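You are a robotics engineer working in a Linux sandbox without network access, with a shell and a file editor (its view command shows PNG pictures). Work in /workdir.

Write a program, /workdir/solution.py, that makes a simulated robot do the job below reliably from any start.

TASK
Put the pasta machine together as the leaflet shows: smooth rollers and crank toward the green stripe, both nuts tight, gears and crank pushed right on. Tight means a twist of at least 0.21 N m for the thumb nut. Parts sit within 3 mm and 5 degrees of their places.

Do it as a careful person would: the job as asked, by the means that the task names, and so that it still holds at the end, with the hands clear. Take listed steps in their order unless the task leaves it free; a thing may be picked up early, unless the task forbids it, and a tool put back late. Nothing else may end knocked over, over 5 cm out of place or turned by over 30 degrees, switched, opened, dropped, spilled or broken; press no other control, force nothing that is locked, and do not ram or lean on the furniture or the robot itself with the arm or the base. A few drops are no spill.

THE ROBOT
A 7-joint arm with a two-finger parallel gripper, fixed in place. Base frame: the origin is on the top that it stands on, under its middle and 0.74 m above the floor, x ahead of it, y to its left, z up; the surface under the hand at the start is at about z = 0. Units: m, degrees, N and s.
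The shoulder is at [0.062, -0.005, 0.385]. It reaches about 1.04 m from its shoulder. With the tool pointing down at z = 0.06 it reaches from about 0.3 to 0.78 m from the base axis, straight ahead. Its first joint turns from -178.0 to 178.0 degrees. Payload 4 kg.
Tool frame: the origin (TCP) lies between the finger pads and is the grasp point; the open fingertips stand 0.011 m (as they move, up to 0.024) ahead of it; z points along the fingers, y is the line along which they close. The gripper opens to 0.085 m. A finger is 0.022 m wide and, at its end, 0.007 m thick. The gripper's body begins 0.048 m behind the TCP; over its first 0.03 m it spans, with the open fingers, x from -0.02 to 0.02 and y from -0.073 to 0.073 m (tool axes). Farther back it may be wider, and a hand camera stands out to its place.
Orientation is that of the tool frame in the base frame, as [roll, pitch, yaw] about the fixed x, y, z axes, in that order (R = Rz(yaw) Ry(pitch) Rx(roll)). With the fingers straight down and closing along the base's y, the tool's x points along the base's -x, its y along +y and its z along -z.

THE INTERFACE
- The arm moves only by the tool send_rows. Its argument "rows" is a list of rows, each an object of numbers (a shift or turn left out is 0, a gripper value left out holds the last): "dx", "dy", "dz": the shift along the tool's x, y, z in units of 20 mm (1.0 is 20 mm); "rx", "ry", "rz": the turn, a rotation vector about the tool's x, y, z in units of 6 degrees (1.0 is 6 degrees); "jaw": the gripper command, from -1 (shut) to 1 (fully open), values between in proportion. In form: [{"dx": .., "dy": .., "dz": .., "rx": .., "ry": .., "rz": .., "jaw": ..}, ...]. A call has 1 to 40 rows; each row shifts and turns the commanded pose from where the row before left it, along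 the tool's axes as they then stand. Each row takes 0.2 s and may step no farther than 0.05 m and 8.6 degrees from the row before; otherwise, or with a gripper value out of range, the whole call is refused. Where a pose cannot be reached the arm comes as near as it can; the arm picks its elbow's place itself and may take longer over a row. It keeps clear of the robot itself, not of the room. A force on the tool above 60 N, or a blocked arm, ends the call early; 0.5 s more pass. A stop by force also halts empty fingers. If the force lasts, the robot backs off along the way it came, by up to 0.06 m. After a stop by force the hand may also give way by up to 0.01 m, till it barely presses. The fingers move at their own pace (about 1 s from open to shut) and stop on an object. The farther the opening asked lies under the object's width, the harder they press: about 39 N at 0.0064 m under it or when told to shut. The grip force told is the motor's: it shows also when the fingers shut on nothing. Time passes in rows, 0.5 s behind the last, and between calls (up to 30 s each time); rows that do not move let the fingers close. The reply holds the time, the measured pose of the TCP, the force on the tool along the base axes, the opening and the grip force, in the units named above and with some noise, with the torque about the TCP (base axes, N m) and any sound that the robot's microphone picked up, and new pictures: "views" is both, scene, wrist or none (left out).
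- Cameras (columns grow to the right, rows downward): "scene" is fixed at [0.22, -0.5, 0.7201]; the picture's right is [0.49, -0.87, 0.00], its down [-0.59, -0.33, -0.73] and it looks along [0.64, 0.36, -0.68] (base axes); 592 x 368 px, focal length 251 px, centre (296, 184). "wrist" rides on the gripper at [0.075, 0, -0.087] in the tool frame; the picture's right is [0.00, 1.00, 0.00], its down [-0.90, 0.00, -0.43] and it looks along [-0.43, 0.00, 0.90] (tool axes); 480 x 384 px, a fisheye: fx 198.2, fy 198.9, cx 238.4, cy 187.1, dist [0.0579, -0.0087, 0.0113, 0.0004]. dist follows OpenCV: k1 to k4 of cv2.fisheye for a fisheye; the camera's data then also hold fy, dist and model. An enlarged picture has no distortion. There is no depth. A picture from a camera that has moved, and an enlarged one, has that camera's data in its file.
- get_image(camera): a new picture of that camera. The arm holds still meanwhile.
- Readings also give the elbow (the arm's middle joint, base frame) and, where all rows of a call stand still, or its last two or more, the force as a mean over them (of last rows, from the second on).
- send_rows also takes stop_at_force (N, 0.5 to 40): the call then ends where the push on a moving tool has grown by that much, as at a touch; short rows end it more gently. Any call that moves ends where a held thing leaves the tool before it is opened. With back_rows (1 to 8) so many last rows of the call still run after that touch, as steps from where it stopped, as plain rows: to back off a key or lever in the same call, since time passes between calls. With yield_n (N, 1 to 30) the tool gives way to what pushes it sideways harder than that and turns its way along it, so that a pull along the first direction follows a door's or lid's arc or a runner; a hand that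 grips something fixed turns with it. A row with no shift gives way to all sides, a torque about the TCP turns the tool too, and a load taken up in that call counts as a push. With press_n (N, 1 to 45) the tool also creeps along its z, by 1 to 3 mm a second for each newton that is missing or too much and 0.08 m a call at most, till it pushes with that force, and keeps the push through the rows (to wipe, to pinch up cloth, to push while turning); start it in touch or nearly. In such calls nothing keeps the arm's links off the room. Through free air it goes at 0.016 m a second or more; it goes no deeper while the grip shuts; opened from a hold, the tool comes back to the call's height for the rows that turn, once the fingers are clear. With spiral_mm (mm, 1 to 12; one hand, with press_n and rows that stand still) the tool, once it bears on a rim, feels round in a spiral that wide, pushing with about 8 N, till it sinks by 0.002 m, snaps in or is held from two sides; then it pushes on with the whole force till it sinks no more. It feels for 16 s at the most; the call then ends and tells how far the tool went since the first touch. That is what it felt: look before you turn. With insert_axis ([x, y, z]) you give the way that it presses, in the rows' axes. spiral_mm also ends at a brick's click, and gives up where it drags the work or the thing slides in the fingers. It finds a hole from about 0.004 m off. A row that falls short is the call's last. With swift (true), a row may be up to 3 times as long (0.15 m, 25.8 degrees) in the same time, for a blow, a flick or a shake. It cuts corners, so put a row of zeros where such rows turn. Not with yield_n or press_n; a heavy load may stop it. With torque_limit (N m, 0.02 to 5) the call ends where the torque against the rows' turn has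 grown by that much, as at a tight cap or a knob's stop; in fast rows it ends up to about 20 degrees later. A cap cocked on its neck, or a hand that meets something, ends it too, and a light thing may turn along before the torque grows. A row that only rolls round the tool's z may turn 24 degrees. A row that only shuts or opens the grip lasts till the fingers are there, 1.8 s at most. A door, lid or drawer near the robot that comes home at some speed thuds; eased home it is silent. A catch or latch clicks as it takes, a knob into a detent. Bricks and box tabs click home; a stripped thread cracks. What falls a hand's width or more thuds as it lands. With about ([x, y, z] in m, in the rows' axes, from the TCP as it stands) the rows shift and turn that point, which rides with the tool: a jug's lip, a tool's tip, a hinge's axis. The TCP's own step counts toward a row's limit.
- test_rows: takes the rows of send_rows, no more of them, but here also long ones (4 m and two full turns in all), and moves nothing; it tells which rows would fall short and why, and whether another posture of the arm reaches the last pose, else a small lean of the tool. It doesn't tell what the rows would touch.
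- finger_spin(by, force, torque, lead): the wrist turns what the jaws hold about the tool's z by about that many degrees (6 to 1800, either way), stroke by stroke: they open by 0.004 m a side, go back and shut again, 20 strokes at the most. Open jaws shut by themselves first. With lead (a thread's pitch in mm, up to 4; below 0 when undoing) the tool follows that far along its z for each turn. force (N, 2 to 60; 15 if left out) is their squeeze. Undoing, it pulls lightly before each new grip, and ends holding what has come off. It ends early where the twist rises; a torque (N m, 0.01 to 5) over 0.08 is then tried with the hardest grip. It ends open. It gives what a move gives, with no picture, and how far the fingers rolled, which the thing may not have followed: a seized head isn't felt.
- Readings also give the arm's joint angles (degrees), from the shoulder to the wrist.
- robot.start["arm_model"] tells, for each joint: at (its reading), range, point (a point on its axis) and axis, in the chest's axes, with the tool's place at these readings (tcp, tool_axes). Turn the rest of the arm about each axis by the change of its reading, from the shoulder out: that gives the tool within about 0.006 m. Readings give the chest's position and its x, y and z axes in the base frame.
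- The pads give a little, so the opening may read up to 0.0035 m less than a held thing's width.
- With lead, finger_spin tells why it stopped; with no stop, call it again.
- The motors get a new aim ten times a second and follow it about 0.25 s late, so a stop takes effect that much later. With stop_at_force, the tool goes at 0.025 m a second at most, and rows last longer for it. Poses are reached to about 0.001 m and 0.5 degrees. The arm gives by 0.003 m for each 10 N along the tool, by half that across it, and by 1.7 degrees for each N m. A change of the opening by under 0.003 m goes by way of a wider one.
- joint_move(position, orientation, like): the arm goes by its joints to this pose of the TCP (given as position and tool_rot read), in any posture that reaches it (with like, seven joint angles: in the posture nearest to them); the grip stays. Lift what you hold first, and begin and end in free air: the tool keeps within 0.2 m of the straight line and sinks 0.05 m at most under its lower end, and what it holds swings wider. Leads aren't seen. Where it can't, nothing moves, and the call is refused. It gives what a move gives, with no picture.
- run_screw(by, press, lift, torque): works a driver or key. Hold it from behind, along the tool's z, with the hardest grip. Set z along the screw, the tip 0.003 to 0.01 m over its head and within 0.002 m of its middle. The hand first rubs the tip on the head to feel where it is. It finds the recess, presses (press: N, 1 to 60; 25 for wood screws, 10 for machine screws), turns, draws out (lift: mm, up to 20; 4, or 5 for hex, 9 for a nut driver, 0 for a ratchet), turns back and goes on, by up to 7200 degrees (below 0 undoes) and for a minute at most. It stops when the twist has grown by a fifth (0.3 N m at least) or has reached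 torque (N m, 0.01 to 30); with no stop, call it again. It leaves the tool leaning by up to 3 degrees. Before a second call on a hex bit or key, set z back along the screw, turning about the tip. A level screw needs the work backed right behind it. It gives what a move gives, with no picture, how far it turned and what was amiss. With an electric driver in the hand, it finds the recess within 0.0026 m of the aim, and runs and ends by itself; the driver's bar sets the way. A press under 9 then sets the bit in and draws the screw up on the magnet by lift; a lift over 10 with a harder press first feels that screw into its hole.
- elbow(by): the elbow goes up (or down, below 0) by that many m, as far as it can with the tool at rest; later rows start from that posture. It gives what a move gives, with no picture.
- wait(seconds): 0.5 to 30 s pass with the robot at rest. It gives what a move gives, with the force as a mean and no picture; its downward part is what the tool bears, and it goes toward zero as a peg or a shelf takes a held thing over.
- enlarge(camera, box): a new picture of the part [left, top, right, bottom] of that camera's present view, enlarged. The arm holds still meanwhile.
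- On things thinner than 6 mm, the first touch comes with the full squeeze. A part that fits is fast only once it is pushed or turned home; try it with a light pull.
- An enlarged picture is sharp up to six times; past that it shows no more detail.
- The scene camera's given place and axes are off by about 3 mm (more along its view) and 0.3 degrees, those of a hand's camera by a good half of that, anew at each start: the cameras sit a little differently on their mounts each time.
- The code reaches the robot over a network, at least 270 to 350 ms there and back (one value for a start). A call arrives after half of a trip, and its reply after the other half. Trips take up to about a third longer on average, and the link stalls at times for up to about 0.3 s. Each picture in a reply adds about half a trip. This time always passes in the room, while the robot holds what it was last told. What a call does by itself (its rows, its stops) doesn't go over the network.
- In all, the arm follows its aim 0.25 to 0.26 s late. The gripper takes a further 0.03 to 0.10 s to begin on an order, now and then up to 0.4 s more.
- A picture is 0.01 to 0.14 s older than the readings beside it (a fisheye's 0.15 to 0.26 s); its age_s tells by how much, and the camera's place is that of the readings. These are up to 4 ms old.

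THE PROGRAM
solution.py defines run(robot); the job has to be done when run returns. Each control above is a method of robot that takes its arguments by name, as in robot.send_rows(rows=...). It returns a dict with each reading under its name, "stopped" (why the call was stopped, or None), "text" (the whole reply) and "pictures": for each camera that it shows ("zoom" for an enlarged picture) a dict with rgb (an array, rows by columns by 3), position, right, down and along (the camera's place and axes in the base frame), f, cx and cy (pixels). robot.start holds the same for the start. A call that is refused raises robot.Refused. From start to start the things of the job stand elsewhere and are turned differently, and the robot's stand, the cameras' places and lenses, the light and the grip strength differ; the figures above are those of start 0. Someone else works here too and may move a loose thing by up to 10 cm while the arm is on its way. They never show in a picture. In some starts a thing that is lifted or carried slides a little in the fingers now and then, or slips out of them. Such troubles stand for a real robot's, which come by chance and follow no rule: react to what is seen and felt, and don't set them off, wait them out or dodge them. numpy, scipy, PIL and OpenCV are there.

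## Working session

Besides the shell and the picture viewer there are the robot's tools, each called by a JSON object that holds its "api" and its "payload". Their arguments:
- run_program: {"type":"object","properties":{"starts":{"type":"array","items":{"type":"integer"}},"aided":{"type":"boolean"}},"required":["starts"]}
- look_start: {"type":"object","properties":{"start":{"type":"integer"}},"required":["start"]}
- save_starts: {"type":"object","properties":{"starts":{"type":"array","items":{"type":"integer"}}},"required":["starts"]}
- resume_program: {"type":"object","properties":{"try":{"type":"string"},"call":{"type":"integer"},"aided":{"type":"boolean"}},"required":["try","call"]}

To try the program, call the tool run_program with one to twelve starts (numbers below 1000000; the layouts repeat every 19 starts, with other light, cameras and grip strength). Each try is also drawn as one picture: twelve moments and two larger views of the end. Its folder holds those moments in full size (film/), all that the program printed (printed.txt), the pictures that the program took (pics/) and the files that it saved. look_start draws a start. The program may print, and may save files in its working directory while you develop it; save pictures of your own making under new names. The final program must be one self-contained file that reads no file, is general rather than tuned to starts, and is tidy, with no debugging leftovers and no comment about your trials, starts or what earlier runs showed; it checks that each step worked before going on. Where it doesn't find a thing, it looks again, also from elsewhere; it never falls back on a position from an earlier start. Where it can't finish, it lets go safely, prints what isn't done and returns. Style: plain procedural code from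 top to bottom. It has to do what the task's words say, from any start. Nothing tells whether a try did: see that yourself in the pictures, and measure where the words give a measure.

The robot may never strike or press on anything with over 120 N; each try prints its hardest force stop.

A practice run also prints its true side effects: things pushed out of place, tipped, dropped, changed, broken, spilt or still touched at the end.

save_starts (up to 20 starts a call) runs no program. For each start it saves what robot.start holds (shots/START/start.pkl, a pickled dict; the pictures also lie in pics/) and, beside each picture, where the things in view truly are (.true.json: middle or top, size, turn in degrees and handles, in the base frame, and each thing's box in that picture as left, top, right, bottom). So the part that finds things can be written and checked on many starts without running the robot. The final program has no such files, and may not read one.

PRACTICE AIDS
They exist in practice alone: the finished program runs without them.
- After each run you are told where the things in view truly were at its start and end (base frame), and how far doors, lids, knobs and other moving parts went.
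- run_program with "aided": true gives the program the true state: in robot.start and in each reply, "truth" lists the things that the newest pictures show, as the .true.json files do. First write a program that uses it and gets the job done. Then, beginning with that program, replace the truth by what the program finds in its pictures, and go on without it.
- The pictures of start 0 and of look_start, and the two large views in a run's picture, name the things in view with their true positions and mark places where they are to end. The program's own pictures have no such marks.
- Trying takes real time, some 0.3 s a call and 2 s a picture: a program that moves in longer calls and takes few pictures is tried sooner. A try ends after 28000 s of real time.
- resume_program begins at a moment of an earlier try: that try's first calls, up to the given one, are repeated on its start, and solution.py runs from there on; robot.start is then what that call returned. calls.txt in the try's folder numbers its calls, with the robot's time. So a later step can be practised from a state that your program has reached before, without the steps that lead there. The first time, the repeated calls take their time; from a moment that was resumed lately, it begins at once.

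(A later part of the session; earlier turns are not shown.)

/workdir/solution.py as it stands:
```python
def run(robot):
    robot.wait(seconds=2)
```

View /workdir/tmp/a.png

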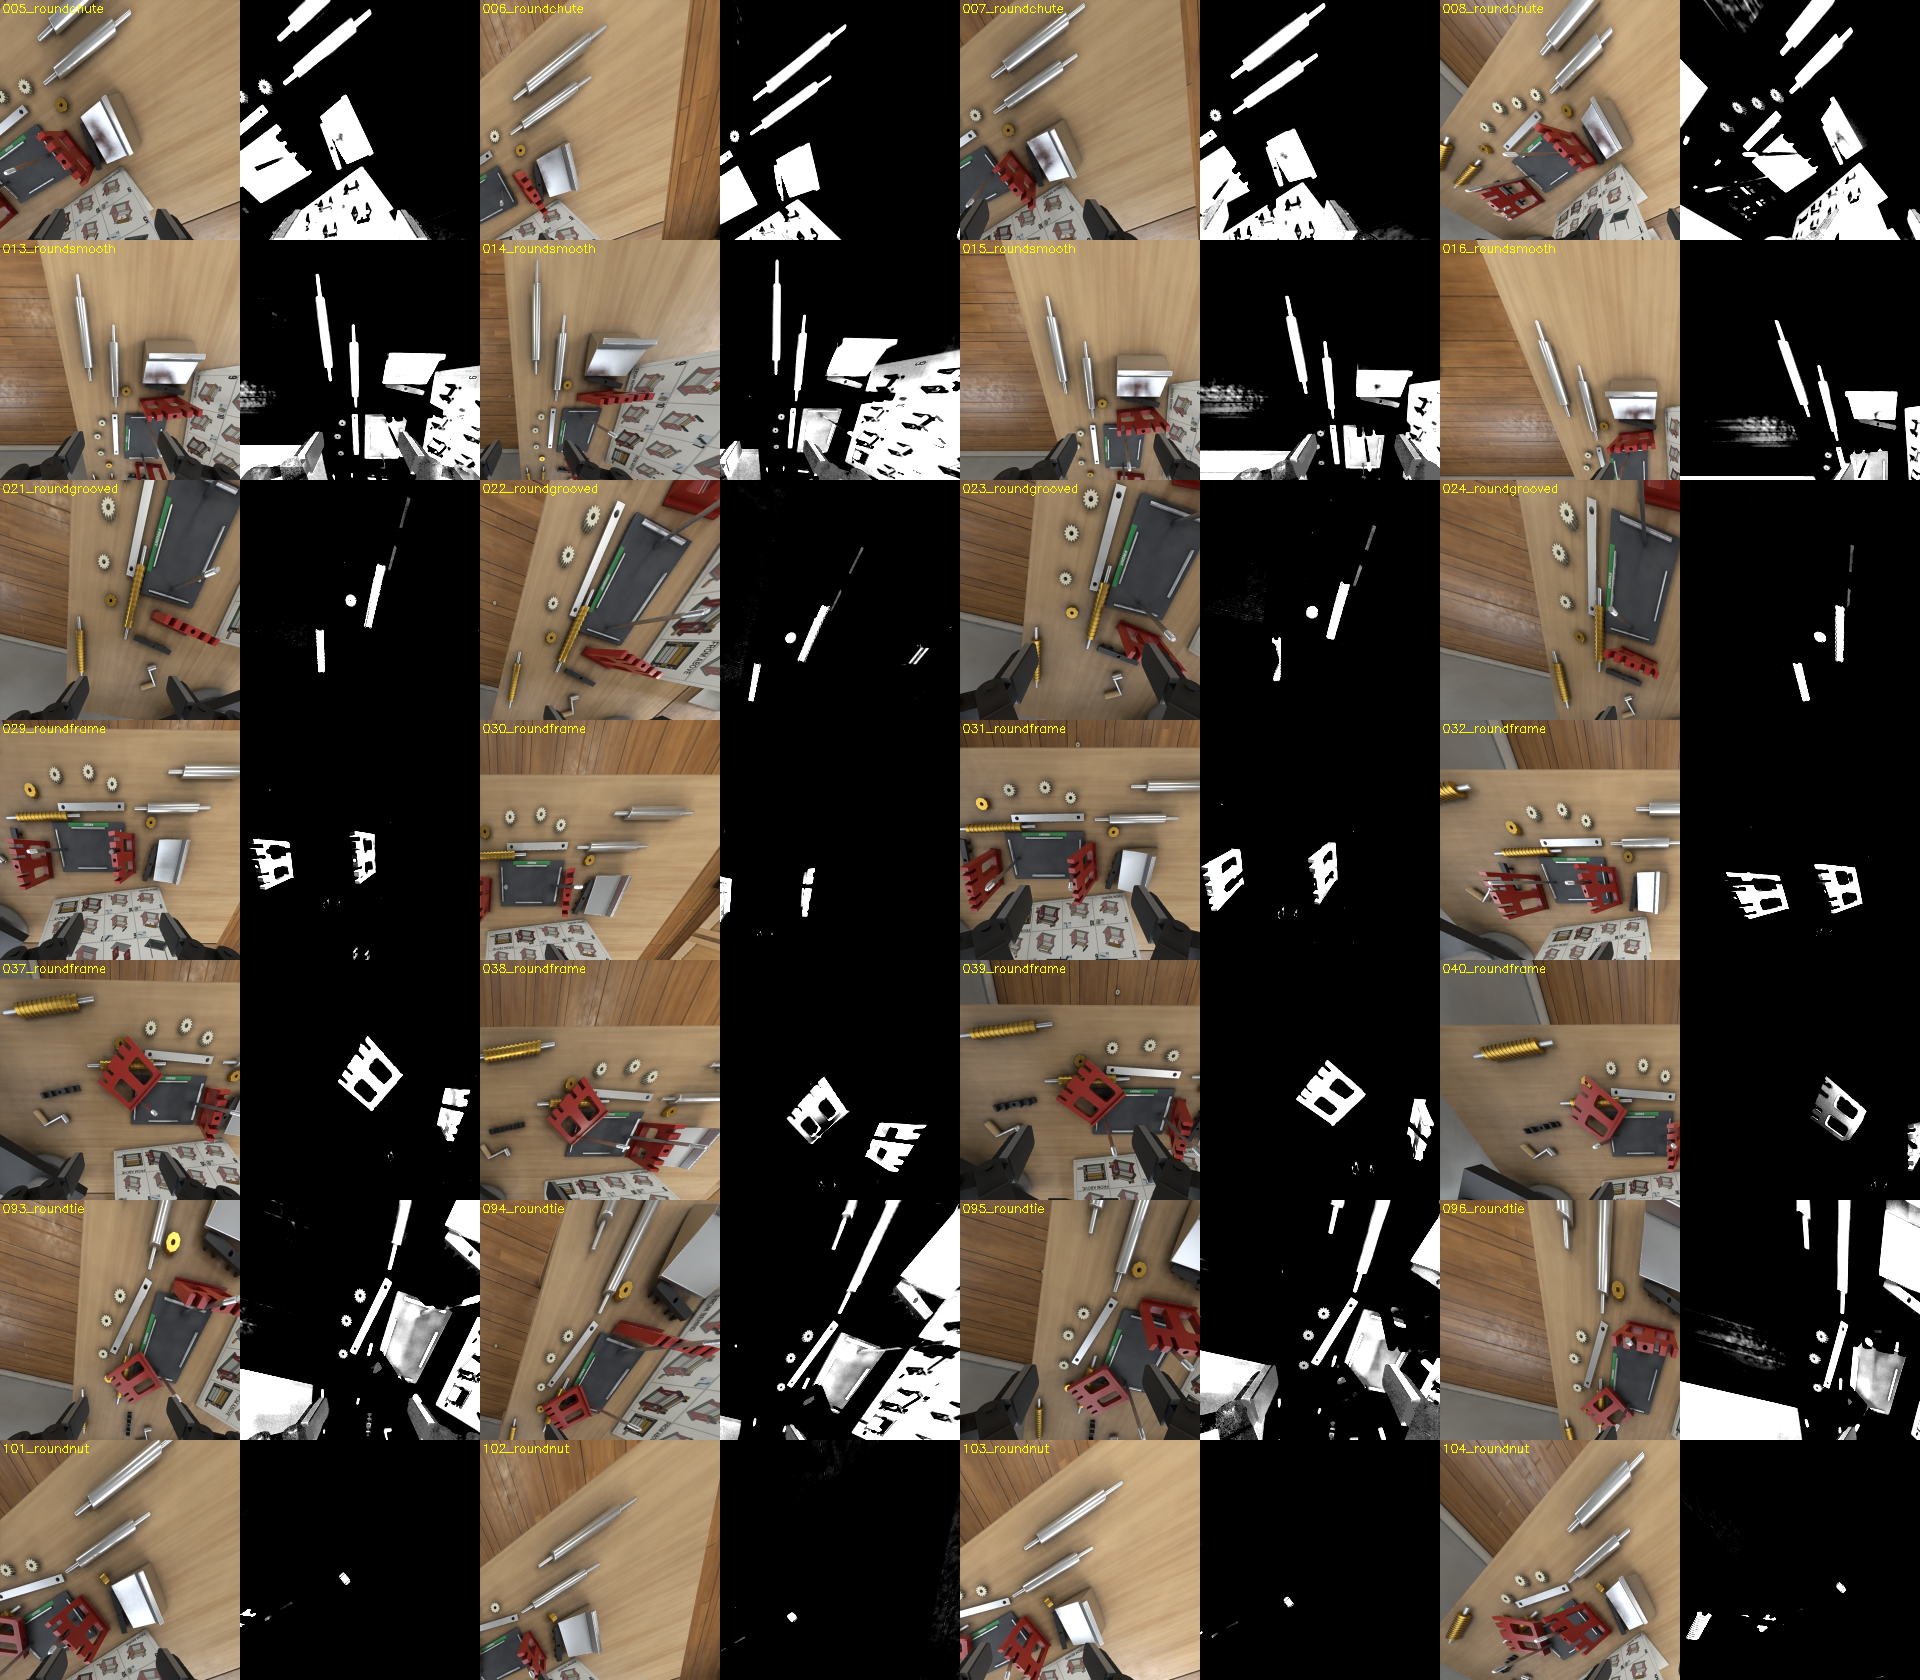

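```bash
cd /workdir && ls && wc -l src/*.py m1.py mk.py && cat m1.py mk.py
```

```text
dall.sh
dims.py
dl.py
draw.py
dry.py
e.py
e1.py
e2.py
e3.py
e4.py
e5.py
ed.py
kin.py
lg.sh
lib.py
m1.py
mk.py
mk.sh
mont.py
pics
runs
sheet.py
shots
show.py
solution.py
src
st.py
start0
t1.py
t10.py
t11.py
t12.py
t13.py
t14.py
t15.py
t16.py
t2.py
t3.py
t4.py
t5.py
t6.py
t7.py
t8.py
t9.py
tcal.py
tcal2.py
tdet.py
theld.py
tlay.py
tmp
tplan.py
vis.py
x0.py
x1.py
x2.py
x3.py
xlib.py
   85 src/a_geo.py
  227 src/b_shapes.py
   84 src/c_arm.py
  113 src/d_travel.py
   52 src/dbg.py
  217 src/e_see.py
  106 src/f_machine.py
  269 src/g_survey.py
   16 src/g_zstray.py
  222 src/h_plan.py
  176 src/i_hand.py
  186 src/j_steps.py
   71 m1.py
   11 mk.py
 1835 total


def setup():
    g = find_base()
    S["parts"] = [{"kind": "base", "pose": g, "fitted": True}, {"kind": "leaflet", "pose": g @ shift(y=0.16), "fitted": False}]
    S["table"] = S["machine"] = S["parts"][0]["pose"] = calibrate(g)
    survey()
    for p in S["parts"]: log("  part", p["kind"], fmt(inv(S["machine"]) @ p["pose"]), "%.2f" % p.get("score", 0))


def after(k):
    part = [p for p in S["parts"] if p["fitted"] and apart(p["pose"], S["machine"] @ shift(*np.array(BUILD[k][1:]) * MM))[0] < 0.02 and p["kind"] == BUILD[k][0]][-1]
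    view = photograph(corners_of(SHAPES[part["kind"]], part["pose"], 0.01), "check_" + part["kind"])
    seen, share = fit_close(part["kind"], part["pose"], view, np.eye(6)[:3], others_than(part))
    log("  check", part["kind"], fmt(inv(part["pose"]) @ seen), "%.2f" % share)


def step_for(k):
    def step():
        for attempt in range(4):
            try:
                make_room(k)
                fit_part(*BUILD[k])
                after(k)
                return
            except Dropped:
                log("DROPPED", S["held"]["kind"]); print("dropped", S["held"]["kind"])
                S["held"] = None
                reply = S["robot"].get_image(camera="wrist"); keep("drop", reply["pictures"]["wrist"])
                snap("drop", (0, 0, 0), 0.5)
                follow([lifted(S["tool"], 0.06)])
                survey()
                for p in S["parts"]:
                    if not p["fitted"]: log("  part", p["kind"], fmt(inv(S["machine"]) @ p["pose"]), "%.2f" % p.get("score", 0))
        raise Trouble("dropped too often")
    return step


def final():
    set_gap(0.085)
    for x, y in ((-0.1, -0.03), (0.12, -0.03), (0, 0)):
        T = look_from(apply(S["machine"], (x * 1.5, y, 0.1)), 0.28)
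        if T is not None:
            travel(T)
            photograph(apply(S["machine"], [(x + a, b, c) for a in (-0.07, 0.07) for b in (-0.08, 0.08) for c in (0.01, 0.17)]), "final")
    print("done")
NAMES = "frame1 frame2 chute roller1 roller2 roller3 roller4 bar1 bar2 tie nut1 nut2 gear1 gear2 gear3 gear4 crank".split()
STEPS = [("setup", setup)] + [(n, step_for(k)) for k, n in enumerate(NAMES)] + [("final", final)]


def run(robot):
    S.update(parts=[], held=None, mount=np.zeros(6))
    first = restore(robot)
    note(robot.start)
    if first is None:
        S["lens"] = view_of(robot.start["pictures"]["wrist"])
        S["scene"] = {k: v for k, v in view_of(robot.start["pictures"]["scene"]).items() if k not in ("rgb", "tones")}
    else:
        S.setdefault("table", S["machine"])
    names = [n for n, f in STEPS]
    try:
        for name, step in STEPS[names.index(first) if first else 0:names.index(LAST) + 1 if "LAST" in globals() else None]:
            mark(name)
            step()
            snap("after_" + name)
        mark("end")
    except Exception as e:
        import traceback
        log("TROUBLE", traceback.format_exc()); print("TROUBLE", name, repr(e))
        snap("trouble", (0, 0, 0), 0.5); keep("trouble", S["robot"].get_image(camera="wrist")["pictures"]["wrist"])
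    dump()
import sys,glob,pickle,base64
# mk.py MAIN [last=NAME] [from=RUN:MARK[:AS]]
s=''.join(open(f).read() for f in sorted(glob.glob('src/[a-z]_*.py'))+['src/dbg.py']+sys.argv[1].split(','))
for a in sys.argv[2:]:
    k,v=a.split('=')
    if k=='last': s+='\nLAST=%r\n'%v
    if k=='from':
        run,name,*rest=v.split(':'); run=sorted(glob.glob('runs/%s*'%run))[-1]
        call,blob=pickle.load(open(run+'/marks.pkl','rb'))[name]
        s+='\nRESUME=(%r,%d,%r)\n'%(rest[0] if rest else name,call,base64.b64encode(blob).decode()); print('resume try',run[5:],'call',call)
open('solution.py','w').write(s); compile(s,'solution.py','exec')
```

```bash
cd /workdir && cat src/a_geo.py src/b_shapes.py
```

```text
import re

import cv2
import numpy as np
from scipy.ndimage import gaussian_filter, maximum_filter
from scipy.spatial.transform import Rotation

X, Y, Z = np.eye(3)
MM = 0.001

# The robot, its last reading, the hand camera's correction and all that is known of the table.
S = {}


class Trouble(Exception):
    """A step did not work."""


class Dropped(Trouble):
    """The part has left the fingers."""


# ---------------------------------------------------------------- poses (4 x 4 matrices)

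def unit(v):
    return v / np.maximum(np.linalg.norm(v, axis=-1, keepdims=True), 1e-12)


def shift(x=0.0, y=0.0, z=0.0):
    T = np.eye(4)
    T[:3, 3] = x, y, z
    return T


def turn(axis, degrees):
    x, y, z = axis
    K = np.array([[0, -z, y], [z, 0, -x], [-y, x, 0]])
    a = np.radians(degrees)
    T = np.eye(4)
    T[:3, :3] += np.sin(a) * K + (1 - np.cos(a)) * K @ K
    return T


def pose(place, axes):
    T = shift(*place)
    T[:3, :3] = axes
    return T


def twist(v):
    return pose(v[:3], Rotation.from_rotvec(v[3:]).as_matrix())


def untwist(T):
    return np.r_[T[:3, 3], Rotation.from_matrix(T[:3, :3]).as_rotvec()]


def inv(T):
    return pose(-T[:3, :3].T @ T[:3, 3], T[:3, :3].T)


def apply(T, points):
    return np.asarray(points) @ T[:3, :3].T + T[:3, 3]


def flat(x, y, yaw, z=0.0):
    return shift(x, y, z) @ turn(Z, yaw)


def heading(T):
    return np.degrees(np.arctan2(T[1, 0], T[0, 0]))


def apart(A, B):
    """Distance (m) and angle (degrees) between two poses."""
    d = untwist(inv(A) @ B)
    return np.linalg.norm(d[:3]), np.degrees(np.linalg.norm(d[3:]))


def across(axis):
    u = unit(np.cross(axis, Z if abs(axis[2]) < 0.9 else X))
    return u, np.cross(axis, u)


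DOWN = turn(Y, 180)


# ---------------------------------------------------------------- shapes of the parts (written in mm)
# A shape has edges to look for (lines, rings, the sides of rods), convex solids that hide them
# and boxes that the hand keeps clear of. A part lies on its z = 0.

def new_shape():
    return {"lines": [], "rings": [], "rods": [], "solids": [], "boxes": []}


def add_lines(shape, corners, closed=True):
    corners = np.array(corners, float) * MM
    for i in range(len(corners) - (0 if closed else 1)):
        shape["lines"].append((corners[i], corners[(i + 1) % len(corners)]))


def add_ring(shape, middle, axis, radius):
    shape["rings"].append((np.array(middle) * MM, axis, radius * MM))


def add_prism(shape, profile, x):
    for end in x:
        add_lines(shape, [(end, y, z) for y, z in profile])
    for y, z in profile:
        add_lines(shape, [(x[0], y, z), (x[1], y, z)], False)


def box(x, y, z):
    return np.sort(np.array([x, y, z], float), axis=1).T * MM


def box_solid(corners):
    return np.vstack([np.eye(3), -np.eye(3)]), np.r_[corners[1], -corners[0]]


def add_block(shape, x, y, z, edges=True):
    shape["boxes"].append(box(x, y, z))
    shape["solids"].append(box_solid(box(x, y, z)))
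    if edges:
        add_prism(shape, [(y[0], z[0]), (y[1], z[0]), (y[1], z[1]), (y[0], z[1])], x)


def add_rod(shape, a, b, radius, rims=(True, True)):
    axis = unit(np.array(b, float) - a)
    for end, rim in zip((a, b), rims):
        if rim:
            add_ring(shape, end, axis, radius)
    a, b, radius = np.array(a) * MM, np.array(b) * MM, radius * MM
    shape["rods"].append((a, b, radius))
    u, v = across(axis)
    angles = np.arange(12) * np.pi / 6
    normals = np.outer(np.cos(angles), u) + np.outer(np.sin(angles), v)
    shape["solids"].append((np.vstack([normals, axis, -axis]), np.r_[normals @ a + 0.966 * radius, axis @ b, -axis @ a]))
    width = radius * (1 - np.abs(axis))
    shape["boxes"].append(np.array([np.minimum(a, b) - width, np.maximum(a, b) + width]))


def base_shape():
    shape = new_shape()
    add_block(shape, (-107, 107), (-74.7, 74.7), (0, 10), False)
    add_lines(shape, [(-107, -74.7, 10), (107, -74.7, 10), (107, 74.7, 10), (-107, 74.7, 10)])
    for side in (-1, 1):
        add_lines(shape, [(60 * side, -62.5, 10.2), (60 * side, -73, 10.2)], False)
        add_rod(shape, (80 * side, 0, 10), (80 * side, 0, 168.8), 4, (False, False))
        add_ring(shape, (80 * side, 0, 169.8), Z, 3)
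    return shape


def frame_shape():
    shape = new_shape()
    profile = [(-62, 5), (-62, 124)]
    for y in (-47, -22, 22, 47):
        profile += [(y - 6.8, 124), (y - 4.55, 119), (y - 4.55, 101), (y + 4.55, 101), (y + 4.55, 119), (y + 6.8, 124)]
    add_prism(shape, profile + [(62, 124), (62, 5)], (-8, 8))
    add_ring(shape, (0, 0, 124), Z, 4.55)
    add_block(shape, (-14, 14), (-62, 62), (0, 4))
    for y, z in (((-62, 62), (0, 18)), ((-62, 62), (82, 101)), ((-62, -48), (18, 82)), ((-12, 12), (18, 82)), ((48, 62), (18, 82))):
        add_block(shape, (-8, 8), y, z, False)
    for side in (-1, 1):
        add_prism(shape, [(12 * side, 18), (48 * side, 18), (48 * side, 82), (12 * side, 82)], (-8, 8))
    for y in ((-62, -51.6), (-42.4, -26.6), (-17.4, 17.4), (26.6, 42.4), (51.6, 62)):
        add_block(shape, (-8, 8), y, (101, 124), False)
    return shape


def chute_shape():
    shape = new_shape()
    add_prism(shape, [(-55, 0), (-55, 4), (-6, 42), (-6, 62), (6, 62), (6, 42), (55, 4), (55, 0)], (-64, 64))
    add_block(shape, (-64, 64), (-6, 6), (0, 62), False)
    slope = unit(np.array([0, 38, 49]))
    depth = slope @ [0, 55, 4]
    shape["solids"].append((np.array([slope, slope * [1, -1, 1], X, -X, -Z]), np.array([depth, depth, 64, 64, 0]) * MM))
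    shape["boxes"] += [box((-64, 64), (-y, y), (0, z)) for y, z in ((55, 17), (38, 30), (22, 42))]
    return shape


def roller_shape():
    shape = new_shape()
    add_rod(shape, (-71, 0, 12), (71, 0, 12), 12)
    for side in (-1, 1):
        add_rod(shape, (71 * side, 0, 12), (108 * side, 0, 12), 4, (False, True))
    return shape


def bar_shape():
    shape = new_shape()
    add_block(shape, (-8, 8), (-62, 62), (13.5, 22.5))
    add_ring(shape, (0, 0, 22.5), Z, 4.85)
    for y in (-47, -22, 22, 47):
        add_block(shape, (-8, 8), (y - 3.8, y + 3.8), (0, 13.5))
    return shape


def tie_shape():
    shape = new_shape()
    add_block(shape, (-94, 94), (-9, 9), (0, 10))
    for side in (-1, 1):
        add_ring(shape, (80 * side, 0, 10), Z, 4.8)
    return shape


def nut_shape():
    shape = new_shape()
    add_rod(shape, (0, 0, 0), (0, 0, 14), 13.7)
    for z in (0, 14):
        add_ring(shape, (0, 0, z), Z, 4.3)
    return shape


def moved_shape(shape, T):
    """A shape in other axes, which must lie square to its own."""
    R = T[:3, :3]
    return {"lines": [apply(T, line) for line in shape["lines"]],
            "rings": [(apply(T, middle), R @ axis, radius) for middle, axis, radius in shape["rings"]],
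            "rods": [(apply(T, a), apply(T, b), radius) for a, b, radius in shape["rods"]],
            "solids": [(normals @ R.T, offsets + normals @ R.T @ T[:3, 3]) for normals, offsets in shape["solids"]],
            "boxes": [np.sort(apply(T, corners), axis=0) for corners in shape["boxes"]]}


def wheel_shape(spin=None):
    """A gear that stands on its rim: plain, or with its teeth turned by so many degrees."""
    shape = new_shape()
    add_rod(shape, (-7, 0, 12), (7, 0, 12), 13 if spin is None else 11, (spin is None,) * 2)
    shape["boxes"] = [box((-7, 7), (-12, 12), (0, 24))]
    for side in (-1, 1):
        add_ring(shape, (7 * side, 0, 12), X, 4.3)
    if spin is not None:
        shape["rods"] = []
        teeth = [shift(z=0.012) @ turn(X, spin + k * 360 / 14) for k in range(14)]
        flanks = np.array([(0, 10.7, -1.4), (0, 13.4, -0.8), (0, 13.4, 0.8), (0, 10.7, 1.4)]) * MM
        add_prism(shape, np.vstack([apply(T, flanks) for T in teeth])[:, 1:] / MM, (-7, 7))
        tooth = dict(new_shape(), solids=[box_solid(box((-7, 7), (0, 13.4), (-1, 1)))])
        shape["solids"] += [moved_shape(tooth, T)["solids"][0] for T in teeth]
    return shape


def crank_shape():
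    shape = new_shape()
    add_rod(shape, (0, 0, 10), (28, 0, 10), 10)
    add_block(shape, (23, 28), (8, 78), (3.5, 16.5))
    add_rod(shape, (28.5, 70, 10), (74.3, 70, 10), 9.9)
    add_ring(shape, (78, 70, 10), X, 7)
    shape["boxes"][-1][1, 0] = 0.078
    return shape


def leaflet_shape():
    shape = new_shape()
    add_lines(shape, [(-210, 60, 110), (-210, 0, 2), (210, 0, 2), (210, 60, 110)], False)
    shape["boxes"] += [box((-213, 213), (0.52 * z - 5, 230), (z, z + 36)) for z in range(0, 288, 36)]
    return shape


ON_RIM = shift(z=0.012) @ turn(Y, 90) @ shift(z=-0.007)
SHAPES = {"base": base_shape(), "frame": frame_shape(), "chute": chute_shape(), "smooth": roller_shape(),
          "grooved": roller_shape(), "bar": bar_shape(), "tie": tie_shape(), "nut": nut_shape(), "wheel": wheel_shape(),
          "gear": moved_shape(wheel_shape(), inv(ON_RIM)), "crank": crank_shape(), "leaflet": leaflet_shape()}
TEETH = {"wheel": [wheel_shape(spin) for spin in np.arange(0, 25, 1.5)]}
TEETH["gear"] = [moved_shape(shape, inv(ON_RIM)) for shape in TEETH["wheel"]]


def fingertip(gap):
    """How far the fingertips stand ahead of the tool's origin."""
    return 0.011 + 0.057 * (np.sqrt(1 - ((gap / 2 - 0.0053) / 0.057) ** 2) - 0.76)


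def finger_boxes(gap):
    tip, half = fingertip(gap) / MM, gap / 2 / MM
    boxes = []
    for side in (-1, 1):
        boxes += [box((-11, 11), (side * half, side * (half + 7)), (tip - 38, tip)),
                  box((-8, 8), (side * half, side * (half + 14)), (tip - 40, tip - 6)),
                  box((-15, 15), (side * half, side * (half + 31)), (tip - 62, tip - 38)),
                  box((-20, 20), (side * min(half, 15), side * min(half + 42, 75)), (-52, tip - 60))]
    return boxes


def hand_boxes(gap):
    wide = min(58 + gap / 3 / MM, 75)
    return finger_boxes(gap) + [box((-20, 20), (-wide, wide), (-98, -48)), box((-40, 40), (-44, 44), (-150, -96)),
                                box((-57, -33), (-35, 35), (-123, -83)), box((62, 99), (-15, 15), (-118, -81)),
                                box((30, 88), (-47, 47), (-200, -128)), box((-48, 48), (-48, 48), (-360, -150))]


def placed(T, boxes):
    """Boxes as middles, axes and half sizes in the base frame."""
    boxes = np.array(boxes)
    return apply(T, boxes.mean(1)), np.tile(T[:3, :3].T, (len(boxes), 1, 1)), (boxes[:, 1] - boxes[:, 0]) / 2


def joined(groups):
    return tuple(np.concatenate(items) for items in zip(*groups))


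def clearance(first, second):
    """The least gap between two sets of placed boxes (by separating axes); below 0 they overlap."""
    reach = np.linalg.norm(first[2], axis=1)[:, None] + np.linalg.norm(second[2], axis=1)
    i, j = np.nonzero(np.linalg.norm(first[0][:, None] - second[0], axis=2) < reach + 0.04)
    if not len(i):
        return 0.04
    a, b = first[1][i], second[1][j]
    mixed = np.cross(a[:, :, None], b[:, None]).reshape(-1, 9, 3)
    axes = np.concatenate([a, b, unit(mixed + 1e-9 * a[:, :1])], axis=1)
    gaps = np.abs(np.einsum("nkd,nd->nk", axes, first[0][i] - second[0][j]))
    gaps -= np.einsum("nke,ne->nk", np.abs(axes @ a.transpose(0, 2, 1)), first[2][i])
    gaps -= np.einsum("nke,ne->nk", np.abs(axes @ b.transpose(0, 2, 1)), second[2][j])
    return min(gaps.max(1).min(), 0.04)
```

```bash
cd /workdir && cat src/c_arm.py src/d_travel.py
```

```text
# ---------------------------------------------------------------- the arm

SHOULDER = np.array([0.06, 0.0, 0.385])
UPPER_ARM, FOREARM, HAND = 0.4208, 0.3143, 0.3096
JOINT_LOW = np.array([-115, -15, -170, 16, -120, 10, -163])
JOINT_HIGH = np.array([86, 120, 170, 142, 120, 113, 163])
CAMERA = pose([0.075, 0, -0.087], [[0, -0.9021, -0.4315], [1, 0, 0], [0, -0.4315, 0.9021]])


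def joints_for(T, slack=0):
    """Elbow-up joint angles for a tool pose, or None where it is out of easy reach."""
    w = T[:3, 3] - HAND * T[:3, 2] - SHOULDER
    d = np.linalg.norm(w)
    if not 0.2 < d < UPPER_ARM + FOREARM:
        return None
    j1 = np.degrees(np.arctan2(w[1], w[0]))
    j2 = 90 - np.degrees(np.arcsin(w[2] / d) + np.arccos((UPPER_ARM**2 + d * d - FOREARM**2) / (2 * UPPER_ARM * d)))
    j4 = 180 - np.degrees(np.arccos((UPPER_ARM**2 + FOREARM**2 - d * d) / (2 * UPPER_ARM * FOREARM)))
    W = (turn(Z, j1) @ turn(Y, j2 + j4))[:3, :3].T @ T[:3, :3]
    j5 = -np.degrees(np.arctan2(W[1, 2], W[0, 2]))
    j6 = np.degrees(np.arccos(np.clip(W[2, 2], -1, 1)))
    j7 = np.degrees(np.arctan2(W[2, 1], W[2, 0]))
    q = np.array([j1, j2, 0, j4, j5, j6, j7])
    return q if np.all((q > JOINT_LOW - slack) & (q < JOINT_HIGH + slack)) else None


def tool_at(q):
    T = shift(*SHOULDER) @ turn(Z, q[0]) @ turn(Y, q[1]) @ shift(z=UPPER_ARM) @ turn(Z, -q[2])
    T = T @ turn(Y, q[3]) @ shift(z=FOREARM) @ turn(Z, -q[4]) @ turn(Y, q[5])
    return T @ turn(Z, 180 - q[6]) @ shift(z=HAND)


def note(reply):
    """Keep the readings of a reply."""
    S["reply"] = reply
    S["tool"] = pose(reply["position"], Rotation.from_euler("xyz", reply["tool_rot"], degrees=True).as_matrix())
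    S["gap"] = reply["finger_gap"]
    S["force"] = np.array(reply["contact_force"])
    S["joints"] = np.array(reply["joint angles"])
    trace(reply)
    return reply


def rows_between(A, B, step, swing):
    distance, angle = apart(A, B)
    n = int(max(1, np.ceil(distance / step), np.ceil(angle / swing)))
    d = untwist(inv(A) @ B)
    rows = []
    for i in range(n):
        move = Rotation.from_rotvec(-d[3:] * i / n).apply(d[:3]) / n / 0.02
        spin = np.degrees(d[3:]) / n / 6
        rows.append(dict(zip(("dx", "dy", "dz", "rx", "ry", "rz"), np.r_[move, spin].tolist())))
    return rows


def send(rows, **options):
    for i in range(0, len(rows), 40):
        reply = note(S["robot"].send_rows(rows=rows[i:i + 40], **options))
        if reply["stopped"]:
            break
    return reply["stopped"]


def follow(poses, step=0.04, swing=8.0, rest=0, **options):
    """Go through the poses in straight lines; returns why the arm stopped early, if it did."""
    rows = []
    for A, B in zip([S["tool"]] + poses[:-1], poses):
        rows += rows_between(A, B, step, swing)
    return send(rows + [{"dz": 0.0}] * rest, **options)


def holding():
    return -0.004 < S["gap"] - S["width"] < 0.0025


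def still_holding():
    if S["held"] and not holding():
        raise Dropped("it slipped from the fingers")


def set_gap(gap):
    return send([{"jaw": float(np.clip(gap / 0.0425 - 1, -1, 1))}])


# ---------------------------------------------------------------- moving among the things

TABLE = box((-1500, 1500), (-1500, 1500), (-100, 0))
STAND = [box((-92, 122), (-132, 227), (0, 102)), box((8, 112), (-52, 52), (0, 450)), box((-100, -10), (125, 215), (0, 1200))]


def obstacles(without=None, floor=0.0):
    """All that the hand keeps clear of; loose things count as a little larger than they are."""
    groups = [placed(shift(z=floor), [TABLE]), placed(np.eye(4), STAND)]
    for part in S["parts"]:
        if part is not S["held"] and part is not without:
            middles, axes, halves = placed(part["pose"], SHAPES[part["kind"]]["boxes"])
            groups.append((middles, axes, halves + (0 if part["fitted"] else 0.002)))
    return joined(groups)


def tallest_loose():
    loose = [part for part in S["parts"] if not part["fitted"] and part is not S["held"] and part["kind"] != "leaflet"]
    return max([corners_of(SHAPES[part["kind"]], part["pose"])[:, 2].max() for part in loose] + [0.0])


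def moving_boxes(T, gap, with_load=True):
    groups = [placed(T, hand_boxes(gap))]
    q = joints_for(T, 30)
    if q is not None:
        elbow = shift(*SHOULDER) @ turn(Z, q[0]) @ turn(Y, q[1]) @ shift(z=UPPER_ARM) @ turn(Y, q[3])
        groups.append(placed(elbow, [box((-48, 48), (-60, 60), (0, 314))]))
    if with_load and S["held"]:
        groups.append(placed(T @ S["grip"], SHAPES[S["held"]["kind"]]["boxes"]))
    return joined(groups)


def lifted(T, height):
    """The pose raised, and drawn in toward the shoulder where the arm would be too short."""
    T = shift(z=height) @ T
    w = T[:3, 3] - HAND * T[:3, 2] - SHOULDER
    out = np.hypot(w[0], w[1])
    excess = out - np.sqrt(max(0.722**2 - w[2] ** 2, 0.01))
    return shift(*(-w[:2] / out * excess)) @ T if height > 0 and excess > 0 else T


def route(A, B, gap):
    """Poses from A to B, along the joints' own way and as low as is safely clear of everything."""
    qa, qb = joints_for(A, 5), joints_for(B, 5)
    if qa is None or qb is None:
        return None
    far = np.linalg.norm(A[:2, 3] - B[:2, 3]) > 0.05
    world = obstacles(floor=tallest_loose() * far)
    n = int(np.clip(max(np.abs(qa - qb).max() / 7, apart(A, B)[0] / 0.025), 2, 60))
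    level = [tool_at(qa + (qb - qa) * k / n) for k in range(n + 1)]
    ends = min(clearance(moving_boxes(T, gap), obstacles()) for T in (A, B))
    best = None
    for rise in np.arange(0, 0.36, 0.025):
        top = min(A[2, 3], B[2, 3]) + rise
        path = [lifted(T, max(top - T[2, 3], 0)) for T in level]
        if any(joints_for(T, 5) is None for T in path):
            continue
        room = min(clearance(moving_boxes(T, gap), world) for T in path)
        if best is None or room > best[0] + 0.002:
            best = room, path
        if room >= 0.022 or (room >= ends - 0.001 > 0.004 and not far):
            break
    if best is None or best[0] < min(0.008, ends - 0.001):
        return None
    return [T for T in best[1] if apart(T, A)[0] + apart(T, A)[1] > 1e-4] + [B]


def swing_to(T):
    """Go to a pose by the joints, in the elbow-up posture; both ends must be well clear."""
    angles = Rotation.from_matrix(T[:3, :3]).as_euler("xyz", degrees=True)
    try:
        note(S["robot"].joint_move(position=T[:3, 3].tolist(), orientation=angles.tolist(), like=joints_for(T, 8).tolist()))
    except S["robot"].Refused as refusal:
        log("refused", refusal)
        return False
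    return True


def tidy_elbow():
    """Bring the elbow back up over the arm where it has wandered aside."""
    q = joints_for(S["tool"], 5)
    if q is not None and np.abs(q - S["joints"]).max() > 25:
        note(S["robot"].elbow(by=0.3))


def travel(T):
    """Go to a pose over everything that is in the way."""
    for attempt in range(3):
        tidy_elbow()
        path = route(S["tool"], T, max(S["gap"], 0.012))
        if path is None:
            raise Trouble("no clear way for the hand")
        stopped = follow(path, step=0.035, swing=7.5, rest=1)
        if stopped:
            send([{"dz": 0.0}] * 3)
        still_holding()
        if stopped:
            raise Trouble("the hand was stopped on its way: " + stopped)
        distance, angle = apart(S["tool"], T)
        if distance < 0.004 and angle < 2:
            return
    raise Trouble("the hand did not get there")


def settle(T):
    """Work off the error that is left after a move, where it is more than the joints' play."""
    for attempt in range(2):
        distance, angle = apart(S["tool"], T)
        if distance < 0.0008 and angle < 0.6:
            return
        follow([S["tool"] @ twist(untwist(inv(S["tool"]) @ T) * 0.7)], rest=1)
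```

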